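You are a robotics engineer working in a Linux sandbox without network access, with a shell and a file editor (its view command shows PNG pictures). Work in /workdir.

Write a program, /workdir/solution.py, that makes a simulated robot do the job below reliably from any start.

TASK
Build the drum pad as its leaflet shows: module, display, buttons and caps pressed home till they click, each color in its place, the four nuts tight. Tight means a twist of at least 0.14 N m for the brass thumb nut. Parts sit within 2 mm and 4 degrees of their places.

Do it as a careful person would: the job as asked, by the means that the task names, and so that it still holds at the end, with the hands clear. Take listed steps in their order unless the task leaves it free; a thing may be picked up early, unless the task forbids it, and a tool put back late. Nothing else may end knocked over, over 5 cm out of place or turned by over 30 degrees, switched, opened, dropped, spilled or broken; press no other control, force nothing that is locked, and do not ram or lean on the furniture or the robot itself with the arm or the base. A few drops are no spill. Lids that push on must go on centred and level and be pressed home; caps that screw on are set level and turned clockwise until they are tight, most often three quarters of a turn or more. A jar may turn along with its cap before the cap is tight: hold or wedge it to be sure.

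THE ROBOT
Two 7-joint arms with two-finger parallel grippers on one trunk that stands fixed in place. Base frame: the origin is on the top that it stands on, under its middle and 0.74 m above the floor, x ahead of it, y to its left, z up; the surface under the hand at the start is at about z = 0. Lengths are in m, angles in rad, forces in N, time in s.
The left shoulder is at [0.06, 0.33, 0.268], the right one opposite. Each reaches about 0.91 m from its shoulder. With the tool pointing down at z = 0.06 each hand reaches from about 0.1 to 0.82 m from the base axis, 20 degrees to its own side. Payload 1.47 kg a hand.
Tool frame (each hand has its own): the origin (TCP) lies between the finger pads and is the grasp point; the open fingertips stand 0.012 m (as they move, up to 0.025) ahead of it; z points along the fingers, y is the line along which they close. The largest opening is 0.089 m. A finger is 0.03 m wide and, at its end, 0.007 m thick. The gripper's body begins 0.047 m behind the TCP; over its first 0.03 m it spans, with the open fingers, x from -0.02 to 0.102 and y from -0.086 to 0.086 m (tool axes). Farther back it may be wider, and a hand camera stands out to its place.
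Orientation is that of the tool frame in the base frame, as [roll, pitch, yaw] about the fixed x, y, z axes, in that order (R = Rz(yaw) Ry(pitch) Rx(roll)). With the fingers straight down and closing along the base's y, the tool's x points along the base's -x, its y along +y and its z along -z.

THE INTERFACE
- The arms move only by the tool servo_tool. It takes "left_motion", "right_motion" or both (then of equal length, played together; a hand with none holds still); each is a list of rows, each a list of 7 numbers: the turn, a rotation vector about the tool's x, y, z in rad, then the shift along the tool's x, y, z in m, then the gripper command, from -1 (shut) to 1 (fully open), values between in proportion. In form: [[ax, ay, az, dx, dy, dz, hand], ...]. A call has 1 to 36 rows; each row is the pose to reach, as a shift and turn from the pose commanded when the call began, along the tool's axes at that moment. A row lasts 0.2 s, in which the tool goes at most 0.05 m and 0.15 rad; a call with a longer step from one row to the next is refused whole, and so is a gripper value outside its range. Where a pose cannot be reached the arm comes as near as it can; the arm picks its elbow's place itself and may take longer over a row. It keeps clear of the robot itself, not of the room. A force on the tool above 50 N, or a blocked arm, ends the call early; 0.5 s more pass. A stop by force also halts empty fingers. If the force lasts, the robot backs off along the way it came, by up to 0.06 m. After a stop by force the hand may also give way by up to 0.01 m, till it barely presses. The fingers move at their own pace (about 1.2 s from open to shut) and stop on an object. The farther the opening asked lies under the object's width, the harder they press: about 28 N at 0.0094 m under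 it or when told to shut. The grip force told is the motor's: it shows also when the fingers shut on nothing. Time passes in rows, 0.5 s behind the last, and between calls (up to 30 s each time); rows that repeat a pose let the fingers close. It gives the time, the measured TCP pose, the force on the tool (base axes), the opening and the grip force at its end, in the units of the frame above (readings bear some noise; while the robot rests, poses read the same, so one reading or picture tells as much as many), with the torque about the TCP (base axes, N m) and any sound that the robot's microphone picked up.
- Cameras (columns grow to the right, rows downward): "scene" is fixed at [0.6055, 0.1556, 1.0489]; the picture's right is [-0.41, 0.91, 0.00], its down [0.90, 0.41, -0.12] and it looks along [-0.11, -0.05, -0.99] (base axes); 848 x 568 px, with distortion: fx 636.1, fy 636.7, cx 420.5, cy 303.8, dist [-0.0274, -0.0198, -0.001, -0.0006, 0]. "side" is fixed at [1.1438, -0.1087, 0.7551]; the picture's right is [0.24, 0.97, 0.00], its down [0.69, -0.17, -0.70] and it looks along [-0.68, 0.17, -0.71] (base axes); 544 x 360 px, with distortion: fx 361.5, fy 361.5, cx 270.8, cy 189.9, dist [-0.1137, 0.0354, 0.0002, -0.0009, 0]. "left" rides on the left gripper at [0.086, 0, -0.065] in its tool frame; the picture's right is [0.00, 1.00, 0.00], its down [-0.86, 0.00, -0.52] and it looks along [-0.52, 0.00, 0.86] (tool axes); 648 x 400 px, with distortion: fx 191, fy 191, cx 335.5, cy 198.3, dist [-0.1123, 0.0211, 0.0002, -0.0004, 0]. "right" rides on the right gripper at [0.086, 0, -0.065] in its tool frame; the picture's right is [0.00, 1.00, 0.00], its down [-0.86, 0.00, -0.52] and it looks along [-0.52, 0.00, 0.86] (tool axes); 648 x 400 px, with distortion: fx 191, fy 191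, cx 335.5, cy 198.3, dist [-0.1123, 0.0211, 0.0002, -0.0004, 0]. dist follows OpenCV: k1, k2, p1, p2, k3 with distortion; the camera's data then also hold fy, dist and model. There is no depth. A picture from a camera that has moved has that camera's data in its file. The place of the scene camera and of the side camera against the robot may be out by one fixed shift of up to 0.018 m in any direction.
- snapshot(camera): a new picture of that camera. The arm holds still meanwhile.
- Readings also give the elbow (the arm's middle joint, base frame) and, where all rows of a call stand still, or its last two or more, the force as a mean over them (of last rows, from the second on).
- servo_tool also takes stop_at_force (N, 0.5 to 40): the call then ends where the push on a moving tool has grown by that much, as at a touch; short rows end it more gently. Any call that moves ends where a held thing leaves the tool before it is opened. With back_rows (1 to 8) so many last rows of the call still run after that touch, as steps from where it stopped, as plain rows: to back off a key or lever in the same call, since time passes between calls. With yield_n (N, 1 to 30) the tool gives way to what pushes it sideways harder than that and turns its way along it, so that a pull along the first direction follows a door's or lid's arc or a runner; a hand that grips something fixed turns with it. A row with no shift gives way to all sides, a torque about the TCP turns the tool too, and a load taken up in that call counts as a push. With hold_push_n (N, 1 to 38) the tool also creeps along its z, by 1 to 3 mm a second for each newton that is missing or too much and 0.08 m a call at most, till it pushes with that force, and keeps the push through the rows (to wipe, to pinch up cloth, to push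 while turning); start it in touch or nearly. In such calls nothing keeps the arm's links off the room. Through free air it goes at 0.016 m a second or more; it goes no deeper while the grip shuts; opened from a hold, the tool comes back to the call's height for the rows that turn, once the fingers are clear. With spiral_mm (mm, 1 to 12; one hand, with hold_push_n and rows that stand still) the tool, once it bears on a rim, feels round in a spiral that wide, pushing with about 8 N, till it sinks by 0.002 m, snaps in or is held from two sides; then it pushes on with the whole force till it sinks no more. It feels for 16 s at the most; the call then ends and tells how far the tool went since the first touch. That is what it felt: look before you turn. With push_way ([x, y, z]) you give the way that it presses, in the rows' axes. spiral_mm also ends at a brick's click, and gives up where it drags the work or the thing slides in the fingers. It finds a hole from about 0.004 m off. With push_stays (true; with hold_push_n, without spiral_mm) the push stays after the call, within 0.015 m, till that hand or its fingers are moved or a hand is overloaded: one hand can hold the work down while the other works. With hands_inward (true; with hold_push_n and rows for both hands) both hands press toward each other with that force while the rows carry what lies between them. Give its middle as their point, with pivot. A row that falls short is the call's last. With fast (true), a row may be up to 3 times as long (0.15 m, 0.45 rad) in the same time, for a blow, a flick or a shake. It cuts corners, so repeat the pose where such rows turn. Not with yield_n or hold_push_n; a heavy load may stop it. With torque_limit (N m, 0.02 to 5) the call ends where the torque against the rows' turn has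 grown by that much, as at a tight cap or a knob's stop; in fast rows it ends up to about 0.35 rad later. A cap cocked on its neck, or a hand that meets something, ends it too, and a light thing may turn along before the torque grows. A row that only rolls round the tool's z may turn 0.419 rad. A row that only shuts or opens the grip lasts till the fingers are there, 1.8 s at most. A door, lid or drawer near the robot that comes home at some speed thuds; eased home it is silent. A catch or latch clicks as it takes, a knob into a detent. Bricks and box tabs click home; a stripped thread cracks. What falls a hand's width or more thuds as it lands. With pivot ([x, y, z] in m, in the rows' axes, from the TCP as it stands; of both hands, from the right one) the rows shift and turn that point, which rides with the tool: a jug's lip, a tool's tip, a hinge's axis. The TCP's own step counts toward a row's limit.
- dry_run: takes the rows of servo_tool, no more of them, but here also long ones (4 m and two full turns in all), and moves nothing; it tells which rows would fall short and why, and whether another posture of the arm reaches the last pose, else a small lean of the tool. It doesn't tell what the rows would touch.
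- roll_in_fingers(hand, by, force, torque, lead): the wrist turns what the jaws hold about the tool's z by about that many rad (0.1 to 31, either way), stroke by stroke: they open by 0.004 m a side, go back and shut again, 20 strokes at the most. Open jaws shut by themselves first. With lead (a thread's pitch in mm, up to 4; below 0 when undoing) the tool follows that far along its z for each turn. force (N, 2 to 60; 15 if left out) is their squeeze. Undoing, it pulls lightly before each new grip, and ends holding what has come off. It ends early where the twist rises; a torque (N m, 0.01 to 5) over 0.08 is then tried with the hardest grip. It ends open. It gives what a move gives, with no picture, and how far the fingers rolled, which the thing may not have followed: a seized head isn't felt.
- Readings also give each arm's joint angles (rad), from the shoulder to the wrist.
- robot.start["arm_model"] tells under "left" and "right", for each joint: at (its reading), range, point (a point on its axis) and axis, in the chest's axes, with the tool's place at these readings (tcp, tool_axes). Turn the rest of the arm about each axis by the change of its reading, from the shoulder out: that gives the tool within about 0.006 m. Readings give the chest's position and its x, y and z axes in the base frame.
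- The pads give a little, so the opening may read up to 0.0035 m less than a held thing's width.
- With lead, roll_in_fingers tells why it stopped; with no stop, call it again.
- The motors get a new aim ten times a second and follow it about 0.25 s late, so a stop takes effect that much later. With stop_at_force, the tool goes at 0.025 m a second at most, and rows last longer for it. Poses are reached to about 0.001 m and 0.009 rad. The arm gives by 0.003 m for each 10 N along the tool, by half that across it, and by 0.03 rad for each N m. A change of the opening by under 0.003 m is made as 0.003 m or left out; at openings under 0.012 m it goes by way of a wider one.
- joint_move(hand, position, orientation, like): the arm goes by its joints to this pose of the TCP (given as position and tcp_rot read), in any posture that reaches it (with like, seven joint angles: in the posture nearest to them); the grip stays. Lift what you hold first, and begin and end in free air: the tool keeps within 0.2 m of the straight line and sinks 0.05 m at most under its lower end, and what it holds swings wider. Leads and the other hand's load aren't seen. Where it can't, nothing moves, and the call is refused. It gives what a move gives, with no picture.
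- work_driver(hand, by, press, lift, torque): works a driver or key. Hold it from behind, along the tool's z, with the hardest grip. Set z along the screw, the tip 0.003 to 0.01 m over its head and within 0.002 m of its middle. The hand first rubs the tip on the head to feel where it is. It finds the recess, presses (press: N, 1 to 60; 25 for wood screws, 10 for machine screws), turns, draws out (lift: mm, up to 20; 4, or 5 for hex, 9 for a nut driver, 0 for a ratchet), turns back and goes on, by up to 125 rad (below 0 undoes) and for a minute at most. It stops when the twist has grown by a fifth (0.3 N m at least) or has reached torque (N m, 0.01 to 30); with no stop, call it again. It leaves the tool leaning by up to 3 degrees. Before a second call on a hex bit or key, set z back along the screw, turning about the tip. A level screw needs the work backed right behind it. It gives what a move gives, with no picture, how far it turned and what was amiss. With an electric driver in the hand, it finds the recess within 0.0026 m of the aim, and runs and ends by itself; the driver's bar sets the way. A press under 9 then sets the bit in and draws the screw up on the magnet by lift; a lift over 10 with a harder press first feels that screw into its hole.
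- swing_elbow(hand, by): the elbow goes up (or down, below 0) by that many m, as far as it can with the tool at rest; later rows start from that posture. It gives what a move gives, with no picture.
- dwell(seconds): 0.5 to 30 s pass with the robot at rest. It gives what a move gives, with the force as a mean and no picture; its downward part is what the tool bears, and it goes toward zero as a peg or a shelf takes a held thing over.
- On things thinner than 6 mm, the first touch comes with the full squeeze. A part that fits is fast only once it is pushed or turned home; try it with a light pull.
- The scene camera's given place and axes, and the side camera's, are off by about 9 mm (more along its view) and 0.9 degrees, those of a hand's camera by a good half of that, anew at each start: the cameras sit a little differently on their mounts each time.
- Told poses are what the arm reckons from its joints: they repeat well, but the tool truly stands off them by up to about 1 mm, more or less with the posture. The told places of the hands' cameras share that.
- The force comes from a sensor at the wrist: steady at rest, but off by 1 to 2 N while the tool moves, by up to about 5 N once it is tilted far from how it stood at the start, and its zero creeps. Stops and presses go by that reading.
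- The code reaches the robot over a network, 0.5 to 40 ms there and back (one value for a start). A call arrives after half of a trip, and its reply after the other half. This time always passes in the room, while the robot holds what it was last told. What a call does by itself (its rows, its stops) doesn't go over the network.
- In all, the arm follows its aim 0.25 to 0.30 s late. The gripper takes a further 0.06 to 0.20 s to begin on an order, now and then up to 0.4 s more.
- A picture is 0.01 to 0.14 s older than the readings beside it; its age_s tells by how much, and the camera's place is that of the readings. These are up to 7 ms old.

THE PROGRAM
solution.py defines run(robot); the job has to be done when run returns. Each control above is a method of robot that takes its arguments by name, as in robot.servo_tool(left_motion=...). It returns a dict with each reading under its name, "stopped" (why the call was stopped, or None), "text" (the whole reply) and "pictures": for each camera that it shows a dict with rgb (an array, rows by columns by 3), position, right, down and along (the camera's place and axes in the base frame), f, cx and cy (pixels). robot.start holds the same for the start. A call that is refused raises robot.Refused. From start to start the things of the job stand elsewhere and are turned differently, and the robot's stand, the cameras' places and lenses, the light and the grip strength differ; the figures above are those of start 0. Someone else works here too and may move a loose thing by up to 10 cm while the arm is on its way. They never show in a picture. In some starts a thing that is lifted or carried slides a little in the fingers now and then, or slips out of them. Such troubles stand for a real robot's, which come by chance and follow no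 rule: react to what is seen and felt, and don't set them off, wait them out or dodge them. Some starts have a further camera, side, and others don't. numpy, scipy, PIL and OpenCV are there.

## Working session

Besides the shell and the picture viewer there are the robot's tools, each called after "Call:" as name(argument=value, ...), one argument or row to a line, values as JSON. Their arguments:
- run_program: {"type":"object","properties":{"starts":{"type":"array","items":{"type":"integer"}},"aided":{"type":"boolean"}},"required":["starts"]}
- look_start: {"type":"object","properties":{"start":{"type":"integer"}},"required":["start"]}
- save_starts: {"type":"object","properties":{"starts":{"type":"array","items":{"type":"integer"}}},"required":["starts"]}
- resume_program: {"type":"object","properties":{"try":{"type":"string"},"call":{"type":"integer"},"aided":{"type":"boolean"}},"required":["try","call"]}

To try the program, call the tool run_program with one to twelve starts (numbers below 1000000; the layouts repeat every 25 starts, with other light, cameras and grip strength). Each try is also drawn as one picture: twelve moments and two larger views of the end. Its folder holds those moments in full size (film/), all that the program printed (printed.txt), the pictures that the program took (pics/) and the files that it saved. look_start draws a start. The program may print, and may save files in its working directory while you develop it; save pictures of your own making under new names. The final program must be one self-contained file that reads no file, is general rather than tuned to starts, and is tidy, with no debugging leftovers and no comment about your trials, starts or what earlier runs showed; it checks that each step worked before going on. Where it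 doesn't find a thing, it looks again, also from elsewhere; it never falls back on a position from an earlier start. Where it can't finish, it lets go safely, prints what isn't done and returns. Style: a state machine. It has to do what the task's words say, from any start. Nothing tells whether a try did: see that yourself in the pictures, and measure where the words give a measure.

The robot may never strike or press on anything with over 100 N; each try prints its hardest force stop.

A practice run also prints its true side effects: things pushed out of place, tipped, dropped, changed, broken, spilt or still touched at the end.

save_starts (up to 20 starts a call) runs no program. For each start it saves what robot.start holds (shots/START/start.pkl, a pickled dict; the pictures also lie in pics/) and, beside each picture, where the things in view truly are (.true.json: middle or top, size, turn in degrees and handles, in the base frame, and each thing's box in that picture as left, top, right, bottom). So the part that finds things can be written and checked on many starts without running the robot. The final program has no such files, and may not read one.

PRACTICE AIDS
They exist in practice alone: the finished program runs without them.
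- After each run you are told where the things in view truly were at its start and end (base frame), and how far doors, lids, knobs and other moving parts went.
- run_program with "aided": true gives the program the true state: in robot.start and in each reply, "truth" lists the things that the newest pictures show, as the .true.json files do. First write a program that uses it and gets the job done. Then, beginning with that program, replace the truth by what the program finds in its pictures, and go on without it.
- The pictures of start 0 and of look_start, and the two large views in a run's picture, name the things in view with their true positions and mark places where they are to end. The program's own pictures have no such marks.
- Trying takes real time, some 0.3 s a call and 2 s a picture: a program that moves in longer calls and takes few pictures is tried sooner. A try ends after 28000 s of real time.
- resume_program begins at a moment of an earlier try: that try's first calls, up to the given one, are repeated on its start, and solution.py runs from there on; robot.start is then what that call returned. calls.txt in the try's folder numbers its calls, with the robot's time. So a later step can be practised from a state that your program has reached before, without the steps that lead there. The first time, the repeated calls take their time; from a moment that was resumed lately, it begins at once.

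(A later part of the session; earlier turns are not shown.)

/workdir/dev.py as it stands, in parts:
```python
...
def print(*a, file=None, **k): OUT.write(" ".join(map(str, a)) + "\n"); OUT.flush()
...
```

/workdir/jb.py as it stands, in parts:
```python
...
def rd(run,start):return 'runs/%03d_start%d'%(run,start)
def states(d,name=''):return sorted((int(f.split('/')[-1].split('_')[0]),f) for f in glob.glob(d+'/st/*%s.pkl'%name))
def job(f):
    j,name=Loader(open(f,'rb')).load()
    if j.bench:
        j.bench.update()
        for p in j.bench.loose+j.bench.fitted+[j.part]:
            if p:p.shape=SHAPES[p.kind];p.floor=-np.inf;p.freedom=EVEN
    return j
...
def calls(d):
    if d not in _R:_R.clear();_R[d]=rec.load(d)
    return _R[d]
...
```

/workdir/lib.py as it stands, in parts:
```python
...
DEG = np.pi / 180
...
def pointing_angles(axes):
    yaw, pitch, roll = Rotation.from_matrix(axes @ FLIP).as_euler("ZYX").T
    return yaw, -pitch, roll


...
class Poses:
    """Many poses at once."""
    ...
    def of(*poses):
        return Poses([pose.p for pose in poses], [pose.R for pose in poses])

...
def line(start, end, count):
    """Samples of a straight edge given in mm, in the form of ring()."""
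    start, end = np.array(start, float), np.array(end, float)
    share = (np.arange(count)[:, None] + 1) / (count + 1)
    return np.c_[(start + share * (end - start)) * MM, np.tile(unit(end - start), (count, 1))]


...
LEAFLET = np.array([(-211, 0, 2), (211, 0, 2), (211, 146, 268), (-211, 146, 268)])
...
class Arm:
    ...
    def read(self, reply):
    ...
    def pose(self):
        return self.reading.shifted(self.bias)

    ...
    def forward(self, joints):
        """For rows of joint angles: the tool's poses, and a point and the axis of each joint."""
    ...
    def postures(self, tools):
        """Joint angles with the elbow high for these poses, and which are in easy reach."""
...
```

```bash
cd /workdir && cat src/h_job.py
```

```text
# ------------------------------------------------------------------------------------------------
# The job
# ------------------------------------------------------------------------------------------------

PATIENCE = 8
LOOKING = 0.056
TIGHT = 0.23
STROKE = 2.8
THREAD = 0.9 * MM
RUN_DOWN = 24
HANGING = 0.026
FIRM = 32
HARDEST = 47
HOPS = [np.r_[[np.zeros(3)], ring(0, 0, 0, radius, count)[:, :3]] for radius, count in ((1.3, 6), (2.5, 10))]


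class Job:
    """The state machine. Each state is a method that returns the next; None ends the job."""

    def __init__(self, robot):
        self.robot = robot
        self.arms = [Arm(robot, side) for side in ("right", "left")]
        self.arm, self.todo, self.doubtful = self.arms[0], list(STEPS), []
        self.planner = self.bench = self.scene_camera = None
        self.part = self.plan = self.held = self.place = self.seat = None
        self.width = 0.0
        self.setbacks = self.moves = self.tries = self.states = 0

    def run(self):
        state = self.survey
        while state:
            self.states += 1
            try:
                state = state()
            except (Setback, self.robot.Refused) as trouble:
                print(f"Setback with {self.step}: {trouble}.")
                self.setbacks += 1
                state = self.recover if self.setbacks < PATIENCE + 6 else None
        left = self.doubtful + self.todo
        print("Not done: " + ", ".join(map(str, left)) + "." if left else "All done.")

    @property
    def step(self):
        return self.todo[0] if self.todo else "the last move"

    # Helpers

    def travel(self, goal, opening=None):
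        """Takes the working arm to goal, over everything and with what it holds."""
        arm, load, pace = self.arm, np.zeros((0, 3)), BRISK
        if self.held and self.step.kind in PANELS:
            load, pace = self.held(box_points(*PANELS[self.step.kind].blocks[0], 0.02)), STEADY
        elif self.held:
            load, pace = self.part.at(self.held).skin, CARRYING
        arm.grip = arm.grip if opening is None else opening
        direct = arm.aim.near(goal, 0.012, 0.15)
        arm.follow([goal] if direct else self.planner.route(arm, goal, load) if self.planner
                   else list(arm.arc(goal)), goal, pace)
        if self.emptied():
            raise Setback("it left the fingers")

    def emptied(self):
        """Whether the fingers have lost what they held."""
        return self.held and self.arm.opening < self.width - 5 * MM

    def park(self):
        if not self.arm.pose.near(self.arm.home, 0.01, 0.05):
            self.travel(self.arm.home, FULL_OPENING)
            self.arm.unwind()

    def use(self, arm):
        if arm is not self.arm:
            self.park()
            self.arm = arm

    def view_from(self, pose, opening=LOOKING):
        """A list of the view from that pose; it is empty if there is no pose."""
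        if pose is None:
            return []
        with contextlib.suppress(FellShort):
            self.travel(pose, opening)
        return [self.arm.look()]

    def scene_view(self):
        for arm in self.arms:
            self.use(arm)
        self.park()
        return View(self.robot.snapshot(camera="scene")["pictures"]["scene"])

    def own_panel(self):
        """The loose panel on the working arm's side, and that side of the mat."""
        return ("plate", -1) if self.arm.side == "right" else ("board", 1)

    def views_over(self, point, height, turns):
        yaws = self.arm.azimuth(point) + np.array(turns) * DEG
        return [view for yaw in yaws for view in self.view_from(
            self.planner.viewpoint(self.arm, point, height, yaw=yaw), FULL_OPENING)]

    def views_along_mat(self, v):
        points = self.bench.mat([(self.own_panel()[1] * u, v, MAT) for u in (0.36, 0.21, 0.06)])
        return [view for point in points for view in self.views_over(point, 0.21, [0])]

    def find(self, views, centre, radius, lost=False):
        """Brings the map up to date around centre. Gives the nearest part for this step there."""
        views = [self.bench.paint(view) for view in views]
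        found = self.bench.find_parts(views, centre, radius, self.step.colour if lost else None,
                                      [step for step in self.todo if step.kind == self.step.kind])
        self.bench.renew(found, views, centre, radius, [(s.kind, s.colour) for s in self.todo])
        return min((part for part in self.wanted() if part in found),
                   key=lambda part: apart(part.pose.p, centre), default=None)

    def wanted(self):
        return [part for part in self.bench.loose
                if (part.kind, part.colour) == (self.step.kind, self.step.colour)]

    def take(self, pose):
        """Comes down on the thing at that pose as planned and closes the fingers on it."""
        arm, plan = self.arm, self.plan
        self.travel(plan.pick.raised(HOVER), plan.opening)
        arm.settle(plan.pick, 0.8 * MM)
        arm.lower(arm.pose.p[2] - plan.pick.p[2], 6, SLOW)
        if arm.pose.p[2] > plan.pick.p[2] + 2 * MM:
            raise Setback("the fingers met something on their way down")
        arm.open_to(0)
        self.width, held = plan.opening - 2 * GAP, plan.pick.inverse() * pose
        if not -4.5 * MM < arm.opening - self.width < 1.5 * MM:
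            arm.open_to(max(plan.opening, arm.opening + GAP))
            raise Setback("the fingers didn't close on it as they should")
        self.held = held.shifted(arm.pose.local(plan.pick.p) * [1, 0, 1])
        self.place = self.bench.case.inverse() * plan.put * held
        self.tries, arm.clicked = 0, False

    def height(self):
        """How far what is held stands above its seat."""
        return (self.arm.pose * self.held).p[2] - self.seat.p[2]

    def lower_in(self):
        """Lowers what is held into its seat, trying around the place if need be. True if it went in."""
        arm, fit, panel = self.arm, FITS[self.step.kind], self.step.kind in PANELS
        home = self.seat * self.held.inverse()
        firm = fit.probe if panel or self.step.kind == "nut" else FIRM
        for hop in HOPS[self.tries]:
            goal = home.shifted(home.R @ hop)
            arm.move(goal.at_height(arm.aim.p[2]))
            if self.height() > fit.entry + 8 * MM:
                arm.lower(self.height() - fit.entry - 5 * MM, 5, SLOW)
            arm.settle(goal, angle=0.004 if panel else 0.012)
            arm.press(lambda z: firm if z < home.p[2] + fit.mouth else fit.probe, home.p[2] - 2 * MM)
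            if self.emptied() and not arm.clicked:
                raise Setback("it left the fingers")
            if self.step.kind == "nut" and self.height() < 1.5 * MM:
                raise Setback("it doesn't meet the thread")
            if arm.clicked or self.height() < fit.mouth:
                return True
            arm.lift(max(fit.entry - self.height(), 0) + 4 * MM)
        self.tries += 1
        if self.tries == len(HOPS):
            raise Setback("it doesn't go in")
        return False

    def let_go(self):
        self.held = None
        self.arm.open_to(self.width + 2 * GAP)

    def put_down(self, depth):
        """Lowers what is held by depth or till it touches, and leaves it there. Gives its pose."""
        if not self.arm.lower(depth - 7 * MM, 4, SLOW):
            self.arm.lower(7 * MM, 4)
        pose = self.arm.pose * self.held
        self.let_go()
        self.arm.lift(HOVER)
        return pose

    def done(self, sure=True):
        """Leaves the step behind, with the hand clear of it."""
        self.arm.lift(0.035)
        if not sure:
            self.doubtful.append(self.step)
        if self.step.kind not in PANELS:
            self.bench.fitted.append(self.part.at(self.place))
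        self.todo.pop(0)
        self.setbacks = self.moves = self.states = 0
        self.part = None
        return self.choose

    # States: finding things

    def survey(self):
        """Finds the panels, calibrates both hands' cameras on them and maps the parts."""
        scene = self.scene_view()
        rough, panels, views = search_kit(scene), {}, [scene]
        self.bench = Bench(rough, search_leaflet(scene, rough["case"]))
        self.planner = Planner(self.bench, self.arms)
        for arm in self.arms:
            self.use(arm)
            name, side = self.own_panel()
            own = self.views_over(rough[name].p, 0.2, [70 * side, -70 * side])
            along = self.views_along_mat(-0.17)
            case = self.views_over(rough["case"]((0.05 * side, 0, 0)), 0.2, [60, -60])
            shown = [name] * len(own) + [None] * len(along) + ["case"] * len(case)
            found, misfit = calibrate(arm, own + along + case, shown, rough)
            if misfit > 0.8 or not {name, "case"} <= set(found):
                raise Setback(f"the {arm.side} camera's pictures don't agree")
            off = panels.setdefault("case", found["case"]).p - found["case"].p
            arm.bias, panels[name] = arm.bias + off, found[name].shifted(off)
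            views += own + along + case
        align_scene(scene, rough, panels)
        self.bench = Bench(panels, search_leaflet(scene, panels["case"]))
        self.planner = Planner(self.bench, self.arms)
        self.scene_camera = scene.told
        self.find(views, self.bench.case.p, 0.62)
        return self.choose

    def choose(self):
        if not self.todo or self.setbacks > PATIENCE or self.states > 90:
            return self.finish
        if self.step.kind in PANELS:
            return self.take_panel
        if self.part not in self.wanted():
            self.part = min(self.wanted(), default=None, key=lambda part: (
                not PANELS["case"].covers(self.bench.case, part.pose.p), part.pose.tilt - part.score))
        return self.inspect if self.part else self.search

    def search(self):
        """Looks over the whole mat again for a part that is missing."""
        scene = self.scene_view()
        scene.told = self.scene_camera
        if self.step.kind in PANELS:
            self.bench.find_again(self.step.kind, scene)
            return self.choose
        views = [scene]
        for arm in self.arms:
            self.use(arm)
            views += self.views_along_mat(-0.17) + self.views_along_mat(0.02)
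        if not self.find(views, self.bench.case.p, 0.62, lost=True):
            raise Setback("it is nowhere to be seen")
        return self.choose

    def inspect(self):
        """Looks at the part from two sides or more, and plans what to do with it."""
        point = self.part.pose.p
        plan = self.planner.for_part(self.part, self.step, self.moves)
        self.use(plan.arm if plan else min(self.arms, key=lambda a: abs(apart(point, a.shoulder) - 0.45)))
        viewpoint = functools.partial(self.planner.viewpoint, self.arm)
        above = plan.pick.raised(HOVER) if plan else viewpoint(point, 0.17)
        views = self.view_from(viewpoint(point, 0.17, unlike=[above(MOUNT.p)] if above else []))
        views += self.view_from(above)
        self.bench.loose.remove(self.part)
        self.part = self.find(views, point, 0.07, lost=True)
        if not self.part:
            for _ in range(2):
                views += self.view_from(viewpoint(point, 0.22, unlike=[v.camera.p for v in views]))
            self.part = self.find(views[-2:], point, 0.16, lost=True)
            return self.choose
        if self.part.lead < 0.05 and self.part.kind in ("nut", "cap"):
            for way in (1, -1):
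                side = way * level(heading(self.part.pose.axis))
                views += self.view_from(viewpoint(self.part.pose.p, 0.13, side=side))
            self.part = self.find(views, self.part.pose.p, 0.03, lost=True)
        self.plan = self.part and self.planner.for_part(self.part, self.step, self.moves)
        if not self.plan:
            self.part = None
            raise Setback("there is no way to take it")
        return self.take_part if self.plan.arm is self.arm or plan is self.plan else self.choose

    # States: the board and the plate

    def take_panel(self):
        """Looks at the case from where the panel will hang over it, then takes the panel."""
        name = self.step.kind
        for look_at in ("case", name, None):
            self.plan = self.planner.for_panel(self.step)
            if not self.plan:
                raise Setback("there is no way to take it")
            self.use(self.plan.arm)
            if look_at == "case":
                view, = self.view_from(self.plan.put.raised(HANGING), self.plan.opening)
                self.seat = self.bench.locate(view, "case", LOOSE) * self.step.place
            elif look_at:
                view, = self.view_from(self.plan.pick.raised(HOVER), self.plan.opening)
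                self.bench.locate(view, name)
        self.take(self.bench.panels[name])
        return self.fit_panel

    def fit_panel(self):
        """Hangs the panel over the case, sees how it sits in the fingers and lowers it."""
        arm, name = self.arm, self.step.kind
        self.travel((self.seat * self.held.inverse()).raised(HANGING))
        pose, share = fit_edges(PANELS[name].edges, arm.pose * self.held, [arm.look()], LOOSE,
                                (8, 5, 3, 2, 1.5, 1.2))
        if share < 0.45:
            raise Setback("it doesn't show as it should in the fingers")
        self.held = arm.pose.inverse() * pose
        if not self.lower_in():
            return self.fit_panel
        self.let_go()
        self.bench.mounted[name] = self.step.place
        self.bench.update()
        return self.done()

    # States: the small parts

    def take_part(self):
        pose = self.part.pose
        self.take(Pose.flat(pose.p, pose.yaw) if self.plan.final else pose)
        self.bench.loose.remove(self.part)
        if not self.plan.final:
            return self.set_down
        self.seat, keyed = self.bench.case * self.step.place, bool(self.part.shape.box)
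        if apart(pose.p, self.seat.p) < 2 * MM and self.height() < FITS[self.step.kind].mouth + 2 * MM and (
                not keyed or abs(wrap(pose.yaw - self.seat.yaw)) < 3 * DEG):
            return self.fasten
        return self.fit_part

    def set_down(self):
        """Puts the part on a free spot of the mat, turned as planned."""
        self.travel(self.plan.put.raised(HOVER))
        pose = self.put_down(HOVER + MM)
        if pose.tilt < 35 * DEG:
            pose = Pose.flat(pose.p, pose.yaw).at_height(MAT + self.part.shape.height / 2)
        self.part = self.part.at(pose)
        self.bench.loose.append(self.part)
        self.moves += 1
        return self.choose

    def fit_part(self):
        """Holds the part over its seat, sees both in one picture and lowers it in."""
        arm, fit = self.arm, FITS[self.step.kind]
        self.travel((self.bench.case * self.place * self.held.inverse()).raised(0.08 - fit.foot))
        view = self.bench.paint(arm.look())
        expected, self.held = self.held, in_fingers(self.part.at(self.held), view)
        if not self.held.near(expected, 2.2 * MM, 0.3):
            raise Setback("it doesn't sit in the fingers as it should")
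        view.hide(arm.pose(self.part.at(self.held).skin))
        self.bench.locate(view, spot=self.place.p + UP * (fit.entry - self.part.shape.height / 2))
        self.seat = self.bench.case * self.place
        return self.fasten if self.lower_in() else self.fit_part

    def fasten(self):
        self.let_go()
        return self.screw if self.step.kind == "nut" else self.press

    def press(self):
        """Presses the part home with the shut fingers, unless it has clicked already."""
        arm = self.arm
        top = self.seat.p[2] + self.part.shape.height / 2 + tip_lead(0)
        for _ in range(2):
            if not arm.clicked:
                arm.move(Pose(self.seat.p, arm.aim.R).at_height(top + 0.01))
                arm.open_to(0)
                arm.press(lambda z: HARDEST, top - 3 * MM)
        return self.done(arm.clicked)

    def screw(self):
        """Runs the nut down stroke by stroke, till a slow stroke confirms that it is tight."""
        arm, turned, snug = self.arm, 0, False
        lowest = self.seat.p[2] - self.part.shape.height / 2 + 2.5 * MM + tip_lead(self.width)
        for _ in range(16):
            first = min(max(arm.twist, 1 - STROKE), STROKE) if snug else STROKE
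            arm.roll_to(first)
            arm.open_to(0)
            if arm.opening < self.width - 5 * MM:
                raise Setback("it isn't on its stud")
            stopped = arm.roll_to(*((first - 1, 0.1) if snug else [-STROKE]), torque_limit=TIGHT)
            turned += first - arm.twist
            sinking = THREAD * (first - arm.twist) / (2 * np.pi)
            arm.open_to(self.plan.opening)
            if stopped and snug and turned > RUN_DOWN:
                return self.done()
            snug = stopped and not snug
            arm.move(arm.aim.at_height(max(arm.aim.p[2] - sinking, lowest)))
        return self.done(sure=False)

    # States: trouble and the end

    def recover(self):
        """Gets the hand clear, puts down what it still holds, or looks for what it has lost."""
        arm = self.arm
        arm.aim = arm.pose
        arm.play([arm.aim] * 2)
        lost = self.emptied()
        if lost:
            self.held = None
        arm.lift(max(0.12 - arm.aim.p[2], 0.01))
        if self.setbacks > PATIENCE + 2 or self.setbacks > PATIENCE and not self.held:
            return self.finish
        if self.held and self.step.kind in PANELS:
            self.travel((self.bench.panels[self.step.kind] * self.held.inverse()).raised(HOVER))
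            self.put_down(HOVER + 3 * MM)
        elif self.held:
            self.plan = self.planner.set_aside(arm, self.part.at(self.held), self.width + 2 * GAP)
            if not self.plan:
                raise Setback("there is no room to put it down")
            return self.set_down
        self.park()
        return self.survey if not self.scene_camera else self.search if lost else self.choose

    def finish(self):
        """Lowers what is still held till it touches, lets go and takes both hands away."""
        if self.held:
            self.put_down(self.arm.aim.p[2])
        for arm in self.arms:
            self.use(arm)
        self.park()


def run(robot):
    Job(robot).run()
```

```bash
cd /workdir && cat src/d_arm.py && cat sm lg && cat jb.py
```

```text
# ------------------------------------------------------------------------------------------------
# The arms
# ------------------------------------------------------------------------------------------------

WRIST = np.array([0, 0, -0.25])
BRISK = (0.08, 0.3)
CARRYING = (0.035, 0.25)
STEADY = (0.03, 0.14)
SLOW = (0.005, 0.1)
FEELING = (0.002, 0.1)


class Setback(Exception):
    """Something didn't go as it should; the text tells what."""


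class FellShort(Setback):
    """An arm couldn't get to where it was sent."""


def sag(joints):
    """How far the elbow has swung out of the upright plane through shoulder and wrist."""
    return abs(joints[2] * np.sin(joints[1]))


class Arm:
    """One arm: its readings, the pose last commanded (aim), its kinematics and its moves."""

    def __init__(self, robot, side):
        self.robot, self.side = robot, side
        chest = Pose(robot.start["chest position"], np.transpose(robot.start["chest axes"]))
        model = robot.start["arm_model"][side]
        self.zero, self.limits = np.array(model["at"]), np.array(model["range"])
        self.pivots, self.hinges = chest(model["point"]), unit(model["axis"] @ chest.R.T)
        tool_axes = turn(turn_vector(np.transpose(model["tool_axes"])))
        self.tool = chest * Pose(model["tcp"], tool_axes)
        self.shoulder, self.senses = self.pivots[0], np.sign(self.hinges[:, 2])
        outward = np.sign(self.shoulder[1]) * 25 * DEG
        self.home = Pose(self.shoulder + 0.27 * level(outward), pointing(outward)).at_height(0.36)
        self.mount, self.bias, self.grip = MOUNT, np.zeros(3), FULL_OPENING
        self.missed, self.clicked = [], False
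        self.read(robot.start)
        self.aim = self.pose

    def read(self, reply):
        def value(name):
            return np.array(reply[f"{self.side}_{name}"], float)

        axes = Rotation.from_euler("xyz", value("tcp_rot")).as_matrix()
        self.reading = Pose(value("position"), axes)
        self.joints, self.opening = value("joint angles"), float(value("gripper_width"))
        self.force, self.torque = value("ft_force"), value("ft_torque")
        self.clicked |= any(sound in str(reply.get("heard")) for sound in ("snap", "click"))
        return reply

    @property
    def pose(self):
        return self.reading.shifted(self.bias)

    @property
    def twist(self):
        """How far the last joint has turned the camera's side to the left."""
        return self.joints[6] * self.senses[6]

    def look(self):
        return View(self.robot.snapshot(camera=self.side)["pictures"][self.side], self)

    def azimuth(self, point):
        return heading(point - self.shoulder)

    def forward(self, joints):
        """For rows of joint angles: the tool's poses, and a point and the axis of each joint."""
        link, points, axes = Poses(0 * joints[:, :3], [np.eye(3)] * len(joints)), [], []
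        for pivot, hinge, angles in zip(self.pivots, self.hinges, (joints - self.zero).T):
            points.append(link.p + link.R @ pivot)
            axes.append(link.R @ hinge)
            turned = link.R @ Rotation.from_rotvec(np.outer(angles, hinge)).as_matrix()
            link = Poses(points[-1] - turned @ pivot, turned)
        return link * self.tool, np.stack(points, 1), np.stack(axes, 1)

    def approach(self, joints, places, axes, free=slice(7)):
        """Joint angles one least step nearer to these tool poses, and how far off they were."""
        reached, points, hinges = self.forward(joints)
        error = np.c_[places - reached.p, turn_vector(axes @ reached.R.transpose(0, 2, 1))]
        slope = np.concatenate([np.cross(hinges, reached.p[:, None] - points), hinges], 2)[:, free]
        step = np.linalg.solve(slope @ slope.transpose(0, 2, 1) + 1e-4 * np.eye(slope.shape[1]),
                               slope @ error[..., None])[..., 0]
        joints = joints.copy()
        joints[:, free] += step / np.maximum(1, np.abs(step).max(1, keepdims=True) / 0.5)
        return joints, np.abs(error).max(1)

    def polar(self, tools):
        """The wrist's radius and azimuth about the shoulder, and the tool's angles from there."""
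        wrist = tools.p + tools.R @ WRIST
        yaw, lean, roll = pointing_angles(tools.R)
        azimuth = self.azimuth(wrist)
        return np.array([apart(wrist, self.shoulder), azimuth, wrap(yaw - azimuth), lean, roll])

    def postures(self, tools):
        """Joint angles with the elbow high for these poses, and which are in easy reach."""
        _, azimuth, twist, lean, roll = self.polar(tools)
        joints = np.tile([0, 0, 0, 1.6, 0, np.pi - 1.6, 0], (len(tools), 1))
        joints[:, 0], joints[:, 6] = azimuth * self.senses[0], twist * self.senses[6]
        for share in np.minimum(np.arange(15) / 7, 1):
            axes = pointing(azimuth + twist, lean * share, roll * share)
            joints, error = self.approach(joints, tools.p + (tools.R - axes) @ WRIST, axes,
                                          [0, 1, 3, 4, 5, 6])
        spare = np.minimum(joints - self.limits[:, 0], self.limits[:, 1] - joints).min(1)
        easy = ((error < MM) & (spare > 0.1) & (joints[:, 1] > -1)
                & (joints[:, 3] > 0.4) & (joints[:, 5] > 0.3))
        for pose in self.missed:
            easy &= (np.linalg.norm(tools.p - pose.p, axis=1) > 0.08) | (
                (tools.R * pose.R).sum((1, 2)) < 1 + 2 * np.cos(0.3))
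        return joints, easy

    def arc(self, goal, ease=0):
        """A way round the shoulder to goal. With ease, the arm is drawn in and righted on the way."""
        ends = self.polar(Poses.of(self.aim, goal))
        ends[2, 0] = self.twist + wrap(ends[2, 0] - self.twist)
        share = np.linspace(0, 1, 25)
        radius, azimuth, twist, lean, roll = ends[:, :1] + share * np.diff(ends)
        bow = ease * np.sin(np.pi * share)
        axes = pointing(azimuth + twist, lean * (1 - bow), roll * (1 - bow))
        wrist = self.shoulder + (radius + bow * (0.42 - radius) / 2)[:, None] * level(azimuth)
        places = wrist - axes @ WRIST
        places[:, 2] = self.aim.p[2] + share * (goal.p[2] - self.aim.p[2])
        return Poses(places, axes)

    def play(self, poses, **options):
        """Runs through poses, one a row. True if it was stopped on the way."""
        command = float(np.clip(2 * self.grip / FULL_OPENING - 1, -1, 1))
        for first in range(0, len(poses), 36):
            rows, last = [], np.zeros(3)
            for pose in poses[first:first + 36]:
                vector = turn_vector(self.aim.R.T @ pose.R)
                last = min(vector, vector - 2 * np.pi * unit(vector),
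                           key=lambda v: np.linalg.norm(v - last))
                rows.append([*map(float, last), *map(float, self.aim.local(pose.p)), command])
            reply = self.read(self.robot.servo_tool(**{f"{self.side}_motion": rows}, **options))
            self.aim = self.pose if reply["stopped"] else pose
            if "left the tool" in str(reply["stopped"]):
                raise Setback("it left the fingers")
            if reply["stopped"]:
                return True
        return False

    @staticmethod
    def spaced(path, pace):
        """Picks rows from a finely sampled path, evenly and no farther apart than pace allows."""
        steps = np.array([a.step_to(b) for a, b in zip(path, path[1:])])
        lengths = (np.linalg.norm(steps.reshape(-1, 2, 3), axis=2) / pace).max(1) + 1e-9
        gone, rows = np.r_[0, np.cumsum(lengths)], []
        for mark in np.linspace(0, gone[-1], int(np.ceil(gone[-1])) + 1)[1:]:
            k = min(np.searchsorted(gone, mark), len(steps)) - 1
            rows.append(path[k].nudged(steps[k] * (mark - gone[k]) / lengths[k]))
        return rows

    def move(self, goal, pace=STEADY, **options):
        """A short, straight move. True if it was stopped."""
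        return self.play(self.spaced([self.aim, goal], pace), **options)

    def lift(self, by):
        return self.move(self.aim.raised(by))

    def lower(self, by, force, pace=FEELING):
        """Goes down by so much, or till it touches with that force. True if it touched."""
        return self.move(self.aim.raised(-by), pace, stop_at_force=force)

    def before_sag(self, rows):
        """How many of the rows can be run before the elbow has sunk too far to one side."""
        joints, limit = self.joints[None], max(0.45, sag(self.joints) + 0.25)
        for count, pose in enumerate(rows, 1):
            for _ in range(2):
                joints, _ = self.approach(joints, pose.p, pose.R)
            if sag(joints[0]) > limit:
                break
        return count

    def follow(self, path, goal, pace):
        """Goes up to a path, along it and down to goal, and keeps the elbow high."""
        rows = []
        for leg in ([self.aim, path[0]], path, [path[-1], goal]):
            if not all(pose.near(leg[0], 0.1 * MM, 0.001) for pose in leg):
                rows += self.spaced(leg, pace) + leg[-1:]
        rows = rows or [goal]
        while rows:
            count = self.before_sag(rows)
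            if self.play(rows[:count], fast=pace is not STEADY):
                raise Setback(f"the {self.side} arm was stopped on its way")
            rows = rows[count:]
            if sag(self.joints) > 0.36:
                self.read(self.robot.swing_elbow(hand=self.side, by=0.3))
        if not self.pose.near(goal, 2 * MM, 0.015):
            self.play([goal] * 2)
        if not self.pose.near(goal, 2 * MM, 0.015) and self.pose.near(goal, 15 * MM, 0.1):
            self.aim = self.pose
            self.move(goal)
        if not self.pose.near(goal, 3 * MM, 0.03):
            self.aim = self.pose
            self.missed.append(goal)
            raise FellShort(f"the {self.side} arm fell short")

    def settle(self, goal, distance=0.45 * MM, angle=0.012):
        """Sinks a little, and takes out what the readings show it to be off the line above goal."""
        for _ in range(3):
            step = self.pose.step_to(goal)
            step[3:] *= np.linalg.norm(step[3:]) > angle
            if np.linalg.norm(step[:2]) < distance and not step[3:].any():
                break
            self.move(self.aim.nudged(np.r_[0.7 * step[:2], -MM, 0.7 * step[3:]]))

    def open_to(self, opening):
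        self.grip = opening
        self.play([self.aim])

    def press(self, forces, floor):
        """Presses down in stages, giving way sideways, till it clicks or the tool is at floor.

        forces(z) is the most that it may press with at the height z. It ends without load.
        """
        zero = self.force
        self.lower(self.pose.p[2] - floor, 4, (0.003, 0.1))
        for _ in range(30):
            push, z = self.force - zero, self.pose.p[2]
            if self.clicked or push[2] > forces(z) - 1 or z < floor:
                break
            depth = np.clip((forces(z) - push[2]) / 3.5, 0.7, 3.5)
            self.move(self.aim.shifted(np.r_[push[:2] / 7, -depth] * MM))
        self.move(self.pose)

    def roll_to(self, twist, step=0.41, **options):
        """Turns about the tool's axis till the last joint stands at twist. True if stopped."""
        angles = np.linspace(0, self.twist - twist, int(abs(self.twist - twist) / step) + 2)[1:]
        return self.play([self.aim * Pose.flat((0, 0, 0), a) for a in angles], **options)

    def unwind(self):
        """In free air, brings the joints back to the usual posture if they have left it."""
        joints = self.postures(Poses.of(self.pose))[0][0]
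        if np.abs(joints - self.joints).max() > 1.3:
            self.read(self.robot.joint_move(
                hand=self.side, position=self.reading.p.tolist(), like=joints.tolist(),
                orientation=Rotation.from_matrix(self.reading.R).as_euler("xyz").tolist()))
            self.aim = self.pose
#!/usr/bin/env python3
# sm RUN : one summary per start
import sys,glob,re
for d in sorted(glob.glob('runs/%03d_start*'%int(sys.argv[1])),key=lambda d:int(d.split('start')[1])):
    if len(sys.argv)>2 and d.split('start')[1] not in sys.argv[2:]:continue
    L=open(d+'/out.txt').read().splitlines();n=0;ev=[];step='';presses=0;name=''
    for l in L:
        m=re.match(r'\s+#(\d+) ',l)
        if m:n=int(m[1])
        if l.startswith('STATE'):
            w=l.split();name=w[3];step=' '.join(w[5:-2]).replace(' at ','').replace(', ',',')
            if name=='search':ev.append('#%d search %s'%(n,step))
        if l.startswith('SETBACK'):ev.append('#%d %s %s: %s'%(n,name,step,re.sub(r'SETBACK the \w+( \w+ at \(.*?\))? ','',l)))
        if m and re.search('lean|would meet|blocked|left the|thud|crack|out of reac',l) and not (ev and ev[-1].startswith('  ') and n-int(ev[-1].split()[0][1:])<6):ev.append('  #%d %s'%(n,l[l.rfind('{'):][:130]))
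        if l.startswith('  held'):presses=0
        if l.startswith('  pressed'):presses+=1
        if l.startswith('  height') and presses>1:ev.append('#%d hops %d %s'%(n,presses,step))
        if 'REFUSED' in l or 'Error' in l:ev.append(l[:200])
    print('==',d,L[-2][:70],'|',L[-1]);print('\n'.join(ev[:40]))
#!/bin/bash
# lg RUN START [from_call to_call] : summary, or full lines between calls
f=$(ls -d runs/$(printf %03d $1)_start$2)/out.txt
if [ -z "$3" ]; then grep -v '^     #\|fit_edges\|^Setback' $f | sed 's/ wall [0-9]*//; s/STATE //; s/  */ /g' | cut -c1-170
else awk -v a=$3 -v b=$4 '/^     #/{n=substr($1,2)+0} n>=a&&n<=b' $f | sed "s/  */ /g; s/'//g; s/ servo//; s/stop_at_force/saf/; s/stopped: stopped in //" | cut -c1-200; fi
# offline: load a job state and recorded views
import pickle,glob,sys,numpy as np,cv2,rec,lib
from lib import *
np.set_printoptions(suppress=True,linewidth=200,precision=2)
class Rb:
    class Refused(Exception):pass
class Loader(pickle.Unpickler):
    def persistent_load(s,k):return Rb if k=='robot' else None
    def find_class(s,m,n):return getattr(lib,n) if hasattr(lib,n) and not m.startswith(('numpy','builtins','copy')) else super().find_class(m,n)
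def rd(run,start):return 'runs/%03d_start%d'%(run,start)
def states(d,name=''):return sorted((int(f.split('/')[-1].split('_')[0]),f) for f in glob.glob(d+'/st/*%s.pkl'%name))
def job(f):
    j,name=Loader(open(f,'rb')).load()
    if j.bench:
        j.bench.update()
        for p in j.bench.loose+j.bench.fitted+[j.part]:
            if p:p.shape=SHAPES[p.kind];p.floor=-np.inf;p.freedom=EVEN
    return j
_R={}
def calls(d):
    if d not in _R:_R.clear();_R[d]=rec.load(d)
    return _R[d]
def view(d,j,k):
    r=calls(d);c=r[k][1]['camera'];a={a.side:a for a in j.arms}.get(c)
    i=k
    while isinstance(r[i][2],tuple) or 'left_position' not in r[i][2]:i-=1
    if a:a.read(r[i][2])
    v=View(rec.pic(r[k][2]['pictures'][c]),a);v.call=k;v.truth=rec.things(r[k][2])
    if not a and j.scene_camera:v.told=j.scene_camera
    return j.bench.paint(v)
def looks(d,a,b):return [k for k,c in enumerate(calls(d)) if a<k<=b and c[0]=='snapshot']
def truth(v,word,p):
    T=[t for t in v.truth if word in t['name']]
    return min(T,key=lambda t:np.linalg.norm(p-t['centre'])) if T else None
def crop(v,x,half=0.03,n=240,edges=None):
    c=v.camera;z=unit(x-c.p);a=unit(np.cross(c.R[:,1],z));b=np.cross(z,a);t=np.linspace(-half,half,n)
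    P=x+t[None,:,None]*a+t[:,None,None]*b;m=v.project(P).astype(np.float32)
    im=cv2.remap(v.rgb,m[...,0],m[...,1],cv2.INTER_CUBIC).clip(0,255).astype(np.uint8)
    if edges is not None and len(edges):
        Q=edges[:,:3];q=(Q-c.p)*(np.linalg.norm(x-c.p)/((Q-c.p)@z))[...,None]+c.p-x
        for p in np.stack([q@a,q@b],-1)/(2*half)*(n-1)+(n-1)/2:
            if np.abs(p).max()<3000:cv2.circle(im,tuple(np.round(p*16).astype(int)),14,(255,0,255),-1,cv2.LINE_AA,4)
    return im
def sheet(ims,cols,f='v/a.png'):
    ims=list(ims)+[0*ims[0]]*(-len(ims)%cols)
    cv2.imwrite(f,np.vstack([np.hstack(ims[i:i+cols]) for i in range(0,len(ims),cols)])[...,::-1])
```

```bash
cd /workdir && ./lg 019 67 1195 1235
```

```text
./lg: line 3: printf: 019: invalid octal number
ls: cannot access 'runs/001_start67': No such file or directory
awk: fatal: cannot open file `/out.txt' for reading: No such file or directory
```

```bash
cd /workdir && ./lg 19 67 1205 1225; cat dev.py
```

```text
 #1205 1763.0 r n6 [ 434.1 -181.6 86.6] w18.9 F [-0.3, 0.8, 0.0] Tz 0.01 {saf: 4} {row 6: F was asked; the commanded }
 #1206 1763.7 r n1 [ 434.9 -181.1 86.4] w18.9 F [-1.9, 0.4, 6.0] Tz 0.02 
 #1207 1764.5 r n1 [ 435.2 -181.1 86.2] w18.9 F [-6.3, -0.4, 14.9] Tz 0.01 
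 #1208 1765.2 r n1 [ 435.2 -181. 86.1] w18.9 F [-6.6, -0.6, 20.3] Tz 0.01 
 #1209 1765.9 r n1 [ 435.3 -180.6 84.2] w18.9 F [-6.4, -1.7, 22.1] Tz 0.02 
 #1210 1766.7 r n1 [ 435.2 -180.8 82.2] w18.9 F [-6.0, -0.8, 22.6] Tz -0.02 {heard: snap}
 #1211 1767.4 r n1 [ 435.1 -180.9 82.2] w18.9 F [-0.7, 0.7, 0.0] Tz 0.01 
 pressed calls 7 over floor -1.0 True
 height -3.0 clicked True xy [-0.79 -0.38]
 #1212 1768.4 r n1 [ 435.2 -180.8 82.1] w26.3 F [-0.2, 0.9, -0.4] Tz 0.02 
STATE #1212 1768.4 press the red cap at (-72, 52) wall 3899
 #1213 1769.3 r n2 [ 435.1 -181. 116.9] w26.3 F [-0.2, 0.9, -0.4] Tz 0.02 
STATE #1213 1769.3 inspect the yellow cap at (-38, 52) wall 3900
 #1214 1772.7 r n7 [ 671.9 -322. 62.2] w55.5 F [-0.3, 0.8, -0.5] Tz 0.04 
 #1215 look right
 #1216 1775.7 r n11 [ 666.3 -469.8 96.1] w55.5 F [-0.3, 1.2, -0.1] Tz -0.12 {row 11: the arm was blocked (upper arm on something outside); the commanded , the right upper arm le: }
SETBACK the yellow cap at (-38, 52) the right arm was stopped on its way
Setback with the yellow cap at (-38, 52): the right arm was stopped on its way.
STATE #1216 1775.7 recover the yellow cap at (-38, 52) wall 3908
 #1217 1776.6 r n2 [ 666. -469.9 95.3] w55.5 F [-0.4, 0.9, -0.4] Tz -0.1 
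 #1218 1777.3 r n1 [ 665.7 -469.9 118.4] w55.5 F [-0.5, 0.9, -0.5] Tz -0.11 
 #1219 1779.5 r n7 [ 305. -443.4 358.9] w88.8 F [-0.3, 0.8, -0.5] Tz 0.02 
 #1220 1780.9 r swing n0 [ 305. -443.6 358.5] w88.8 F [-0.3, 0.7, -0.5] Tz 0.01 {hand: right, by: 0.3} 
STATE #1220 1780.9 inspect the yellow cap at (-38, 52) wall 3914
 #1221 1784.4 r n7 [ 670.9 -319.1 98.6] w55.9 F [-0.5, 1.9, -1.2] Tz 0.01 
 #1222 1785.5 r n3 [ 671.4 -322. 61.5] w55.9 F [-0.5, 0.7, -0.5] Tz 0.04 
 #1223 look right
 #1224 1790.2 r n14 [ 679.5 -465.1 80.4] w55.9 F [-0.1, 0.9, -0.3] Tz -0.11 
 #1225 look right


# ---- development only: recorder ----
import pickle, time, traceback, os
OUT = open('out.txt', 'w')
np.set_printoptions(suppress=True, linewidth=200)
def log(*a):
    print(*[np.round(x, 4) if isinstance(x, (np.ndarray, float)) else x for x in a], file=OUT, flush=True)
def print(*a, file=None, **k): OUT.write(" ".join(map(str, a)) + "\n"); OUT.flush()
def things(o):
    T=o.get('truth',[]);return T['things'] if isinstance(T,dict) else T
class Recorder:
    def __init__(s, robot):
        s._r = robot; s.start = robot.start; s.Refused = robot.Refused; s.f = open('rec.pkl', 'wb'); s.last = robot.start; s.n = 0; s.clock = 0; s.truth=[]
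        pickle.dump(('start', {}, s.slim(robot.start)), s.f); s.t0 = time.time()
    def slim(s, o):
        o = dict(o)
        if o.get('pictures'): o['pictures'] = {c: {k: (cv2.imencode('.png', np.asarray(v,np.uint8))[1] if k == 'rgb' else v) for k, v in p.items()} for c, p in o['pictures'].items()}
        return o
    def __getattr__(s, name):
        def call(**kw):
            s.n += 1
            try:
                o = getattr(s._r, name)(**kw)
            except s._r.Refused as e:
                pickle.dump((name, kw, ('refused', str(e))), s.f); s.f.flush(); log('  REFUSED', name, str(e)); raise
            pickle.dump((name, kw, s.slim(o)), s.f); s.f.flush(); s.last = o; s.clock = o.get('clock', s.clock)
            if name == 'snapshot': s.truth = things(o)
            ex = {k[:22]: str(v)[:100].replace('the force on the tool changed by as much as','F').replace(' (right hand)','').replace(' (left hand)','') for k, v in o.items() if v is not None and not k.startswith('stopped in') and not (name=='swing_elbow' and 'out of reach' in k) and k not in ('text', 'taken', 'pictures', 'truth', 'clock', 'chest position', 'chest axes') and not k.startswith(('left_', 'right_', 'left joints', 'right joints', 'hardest', 'stops so'))}
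            side = kw.get('hand') or ('left' if 'left_motion' in kw else 'right')
            opts = {k: v for k, v in kw.items() if not k.endswith('motion') and k != 'fast'}
            if name != 'snapshot': log('     #%d %.1f %s %s n%d' % (s.n, s.clock, side[0], name[:5], len(kw.get(side + '_motion', []))), (np.array(o[side + '_position']) * 1000).round(1), 'w%.1f' % (o[side + '_gripper_width'] * 1000), 'F', o[side + '_ft_force'], 'Tz', o[side + '_ft_torque'][2], opts or '', ex or '')
            else: log('     #%d look' % s.n, kw['camera'])
            return o
        return call
def desc(p):
    if not p:return 'NONE'
    a=pointing_angles(p.pick.R);b=pointing_angles(p.put.R)
    return '%s %s c%.1f pick(l%d r%d) put(l%d R%.2f)'%(p.arm.side[0],'FIT' if p.final else 'stage',p.cost,a[1]/DEG,a[2]/DEG,b[1]/DEG,apart(p.put.p,p.arm.shoulder))
def versus(robot, pose, word):
    T=[t for t in robot.truth if word in t['name']]
    if not T: return ''
    t=min(T,key=lambda t:np.linalg.norm(pose.p-t['centre']));e=(pose.p-t['centre'])/MM
    return '' if np.linalg.norm(e)>25 else 'ERR %s tilt %.1f/%s yaw %.2f'%(e.round(2),pose.tilt/DEG,t['tilt'],wrap(pose.yaw-t['yaw']*DEG)/DEG)
class Saver(pickle.Pickler):
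    def persistent_id(s, o):
        if isinstance(o, Recorder): return 'robot'
        if isinstance(o, Relief): return 'relief'
class Loader(pickle.Unpickler):
    def persistent_load(s, k): return s.robot if k == 'robot' else None
    def find_class(s, m, n): return globals()[n] if n in globals() and not m.startswith(('numpy','builtins','copy')) else super().find_class(m, n)
def load_job(path, robot):
    L = Loader(open(path, 'rb')); L.robot = robot; job, name = L.load()
    if job.bench:
        job.bench.update()
        for p in job.bench.loose+job.bench.fitted+[job.part]:
            if p:p.shape=SHAPES[p.kind]
    return job, name
STATES = [n for n in ('survey choose search inspect take_panel fit_panel check_panel take_part set_down fit_part fasten press screw check_nut recover finish').split() if hasattr(Job, n)]
def instrument():
    import sys, types
    if __name__ not in sys.modules or getattr(sys.modules[__name__], 'Job', None) is not Job:
        m = types.ModuleType(__name__); m.__dict__.update(globals()); sys.modules[__name__] = m
    os.makedirs('st', exist_ok=True)
    def wrapped(name, f):
        def state(job):
            r = job.robot
            if name not in ('choose','fasten'):
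                log('STATE #%d %.1f %s %s wall %d' % (r.n, r.clock, name, job.step, time.time() - r.t0))
                with open('st/%d_%s.pkl' % (r.n, name), 'wb') as o: Saver(o).dump((job, name))
            if globals().get('STOP') and STOP(job, name): return None
            try: nxt = f(job)
            except Setback as e: log('SETBACK', job.step, e); raise
            if name == 'survey': log('  parts', len(job.bench.loose), 'bias', [(a.bias/MM).round(1) for a in job.arms])
            if name == 'inspect' and job.part: log('  part sc %.2f lead %.2f tilt %d' % (job.part.score, job.part.lead, job.part.pose.tilt / DEG), desc(job.plan), versus(r, job.part.pose, job.part.kind))
            return nxt
        return state
    for n in STATES: setattr(Job, n, wrapped(n, getattr(Job, n)))
    f0 = Job.lower_in
    def lower_in(job, *a):
        k = job.step.kind
        log('  held', (job.held.p / MM).round(2), (turn_vector((job.seat*job.held.inverse()).R@job.plan.put.R.T) / DEG).round(2), versus(job.robot, job.arm.pose * job.held, k))
        for n in job.bench.mounted: log('  ', n, versus(job.robot, job.bench.panels[n], n))
        try: return f0(job, *a)
        finally: log('  height %.1f' % (job.height() / MM), 'clicked', job.arm.clicked, 'xy', (job.arm.pose.R.T@((job.arm.pose * job.held).p - job.seat.p) / MM).round(2)[:2])
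    Job.lower_in = lower_in
    f2 = globals()['in_fingers']
    def in_fingers(part, view):
        o = f2(part, view); log('  in_fingers', (part.pose.step_to(o) * [1000,1000,1000,57.3,57.3,57.3]).round(1)[[0,5]]); return o
    globals()['in_fingers'] = in_fingers
    f3 = Arm.press
    def press(arm, forces, floor):
        n = arm.robot.n; f3(arm, forces, floor); log('  pressed calls', arm.robot.n - n, 'over floor %.1f' % ((arm.pose.p[2] - floor) / MM), arm.clicked)
    Arm.press = press
    f1 = globals()['fit_edges']
    def fit_edges(*a, **k):
        o = f1(*a, **k); log('  fit_edges n%d share %.2f' % (len(a[0]), o[1]), (a[1].step_to(o[0]) * [1000,1000,1000,57.3,57.3,57.3]).round(2)); return o
    globals()['fit_edges'] = fit_edges
def run(robot):
    robot = Recorder(robot); instrument()
    try:
        if globals().get('RESUME'):
            job, name = load_job(RESUME, robot); robot.n = int(os.path.basename(RESUME).split('_')[0])
            job.survey = getattr(job, name); job.run()
        else:
            job = Job(robot)
            if globals().get('PREP'): PREP(job)
            job.run()
    except Exception: log(traceback.format_exc()); raise
    log('END', robot.clock, 'real', int(time.time() - robot.t0), 'rss', __import__('resource').getrusage(0).ru_maxrss // 1024, len(job.todo), len(job.doubtful))
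```

```bash
cd /workdir && cat > t49.py <<'E'
from jb import *
d=rd(19,67);r=calls(d)
j=job(dict(states(d))[1213]);a=j.arms[0]
edge=j.bench.leaflet(line(LEAFLET[2], LEAFLET[3], 40)[:, :3])
print('leaflet',j.bench.leaflet.p,j.bench.leaflet.yaw/DEG, edge[[0,-1]])
def gaps(q):
    joints=np.array([q]);_,points,axes=a.forward(joints)
    def to_edge(first, last, shift=0):
        link = points[:, [first]] + np.linspace(0, 1, 14)[:, None] * np.diff(points[:, [first, last]], 1, 1)
        return np.linalg.norm((link + shift)[:, :, None] - edge, axis=3).min((1, 2))
    inward = axes[:, 1:2] * -np.sign(axes[:, 1:2, 1:2] * a.shoulder[1])
    return np.r_[to_edge(1, 2, 0.065 * inward), to_edge(1, 2),to_edge(3,5)]*1000
for k in (1214,1216,1217,1218,1221,1222,1224):
    o=r[k][2];a.read(o)
    print(k,a.joints,a.pose.p,np.array(pointing_angles(a.pose.R))/DEG,gaps(a.joints),'| canon',a.postures(Poses.of(a.pose))[0][0],gaps(a.postures(Poses.of(a.pose))[0][0]))
print(r[1216][2]['text'][:1500])
print(np.array(r[1216][1]['right_motion']))
E
python3 t49.py
```

```text
leaflet [ 0.3  -0.08 -0.  ] 91.34751802198328 [[ 0.15  0.12  0.27]
 [ 0.16 -0.28  0.27]]
1214 [ 0.29  0.78 -0.04  1.52 -0.85  1.14  2.19] [ 0.67 -0.32  0.06] [-81.99  45.38   0.02] [ 84.22  78.92 219.14] | canon [ 0.26  0.78  0.    1.52 -0.88  1.15  2.2 ] [ 82.91  79.52 220.21]
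1216 [-0.93  0.62  0.62  2.2  -0.29 -0.27 -0.31] [ 0.67 -0.47  0.1 ] [ 6.07 45.21 -0.49] [ 46.56 109.01 261.99] | canon [-0.19  0.46  0.    1.97  1.86  0.21 -2.08] [ 76.58 102.17 255.24]
1217 [-0.93  0.62  0.62  2.2  -0.29 -0.27 -0.31] [ 0.67 -0.47  0.1 ] [ 5.9  45.21 -0.38] [ 46.56 109.01 261.99] | canon [-0.19  0.47  0.    1.97  1.87  0.21 -2.08] [ 76.5  102.14 255.19]
1218 [-0.98  0.57  0.69  2.2  -0.3  -0.21 -0.29] [ 0.67 -0.47  0.12] [ 5.9  45.09 -0.38] [ 45.21 109.01 263.62] | canon [-0.19  0.41  0.    2.    1.74  0.2  -1.95] [ 79.12 103.9  256.35]
1221 [-0.09  0.78  0.5   1.5  -1.14  1.39  2.26] [ 0.67 -0.32  0.1 ] [-82.1   44.69  -0.21] [ 65.24  87.28 230.76] | canon [ 0.27  0.71  0.    1.52 -0.85  1.2   2.15] [ 87.94  83.71 225.77]
1222 [-0.07  0.84  0.47  1.5  -1.17  1.35  2.3 ] [ 0.67 -0.32  0.06] [-82.1   44.92   0.02] [ 62.05  83.78 226.07] | canon [ 0.26  0.78  0.    1.53 -0.88  1.15  2.2 ] [ 82.99  79.7  220.48]
1224 [-0.52  0.73  0.03  2.02 -0.92 -0.67  0.36] [ 0.68 -0.47  0.08] [ 9.91 55.    0.09] [ 52.18 101.4  262.55] | canon [-0.26  0.52  0.    1.96  2.18  0.43 -2.48] [ 70.75 101.3  256.15]
clock: 1775.7
left_position: [0.3041, 0.4458, 0.3576]
left_tcp_rot: [3.14, -0.002, 0.438]
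left_ft_force: [0.0, -0.1, 0.6]
left_ft_torque: [0.03, -0.02, 0.03]
left_gripper_width: 0.0884
left_finger_force: 0.1
left_joint angles: [-0.134, -0.719, -0.195, 2.265, -0.127, 1.583, 0.154]
left_elbow: [-0.0941, 0.319, 0.522]
right_position: [0.6663, -0.4698, 0.0961]
right_tcp_rot: [3.133, -0.789, 0.106]
right_ft_force: [-0.3, 1.2, -0.1]
right_ft_torque: [-0.06, -0.07, -0.12]
right_gripper_width: 0.0555
right_finger_force: 0.0
right_joint angles: [-0.925, 0.618, 0.623, 2.196, -0.291, -0.267, -0.312]
right_elbow: [0.2071, -0.4752, 0.482]
right joints allow a turn about the tool's z of: [5.76, -4.014]
the right upper arm leant on something, up to 18 N
chest position: [0.0001, 0.0001, 0.2681]
chest axes: [[1.0, -0.0001, 0.0], [0.0001, 1.0, 0.0], [0.0, 0.0, 1.0]]
stops so far: 1
stopped in row 11 (right hand): the arm was blocked (upper arm on something outside); the commanded pose is now the measured one
[[ 0.    0.   -0.    0.03  0.   -0.03  0.26]
 [ 0.    0.   -0.    0.03  0.   -0.03  0.26]
 [ 0.1  -0.22 -0.12  0.03  0.02 -0.03  0.26]
 [ 0.17 -0.44 -0.27  0.02  0.05 -0.04  0.26]
 [ 0.23 -0.63 -0.46  0.01  0.09 -0.04  0.26]
 [ 0.29 -0.74 -0.7   0.03  0.13 -0.03  0.26]
 [ 0.42 -0.66 -0.93  0.07  0.14  0.01  0.26]
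 [ 0.6  -0.47 -1.04  0.1   0.11  0.05  0.26]
 [ 0.8  -0.26 -1.09  0.12  0.07  0.07  0.26]
 [ 1.01 -0.06 -1.08  0.13  0.03  0.08  0.26]
 [ 1.23  0.14 -1.03  0.13  0.01  0.08  0.26]]
```

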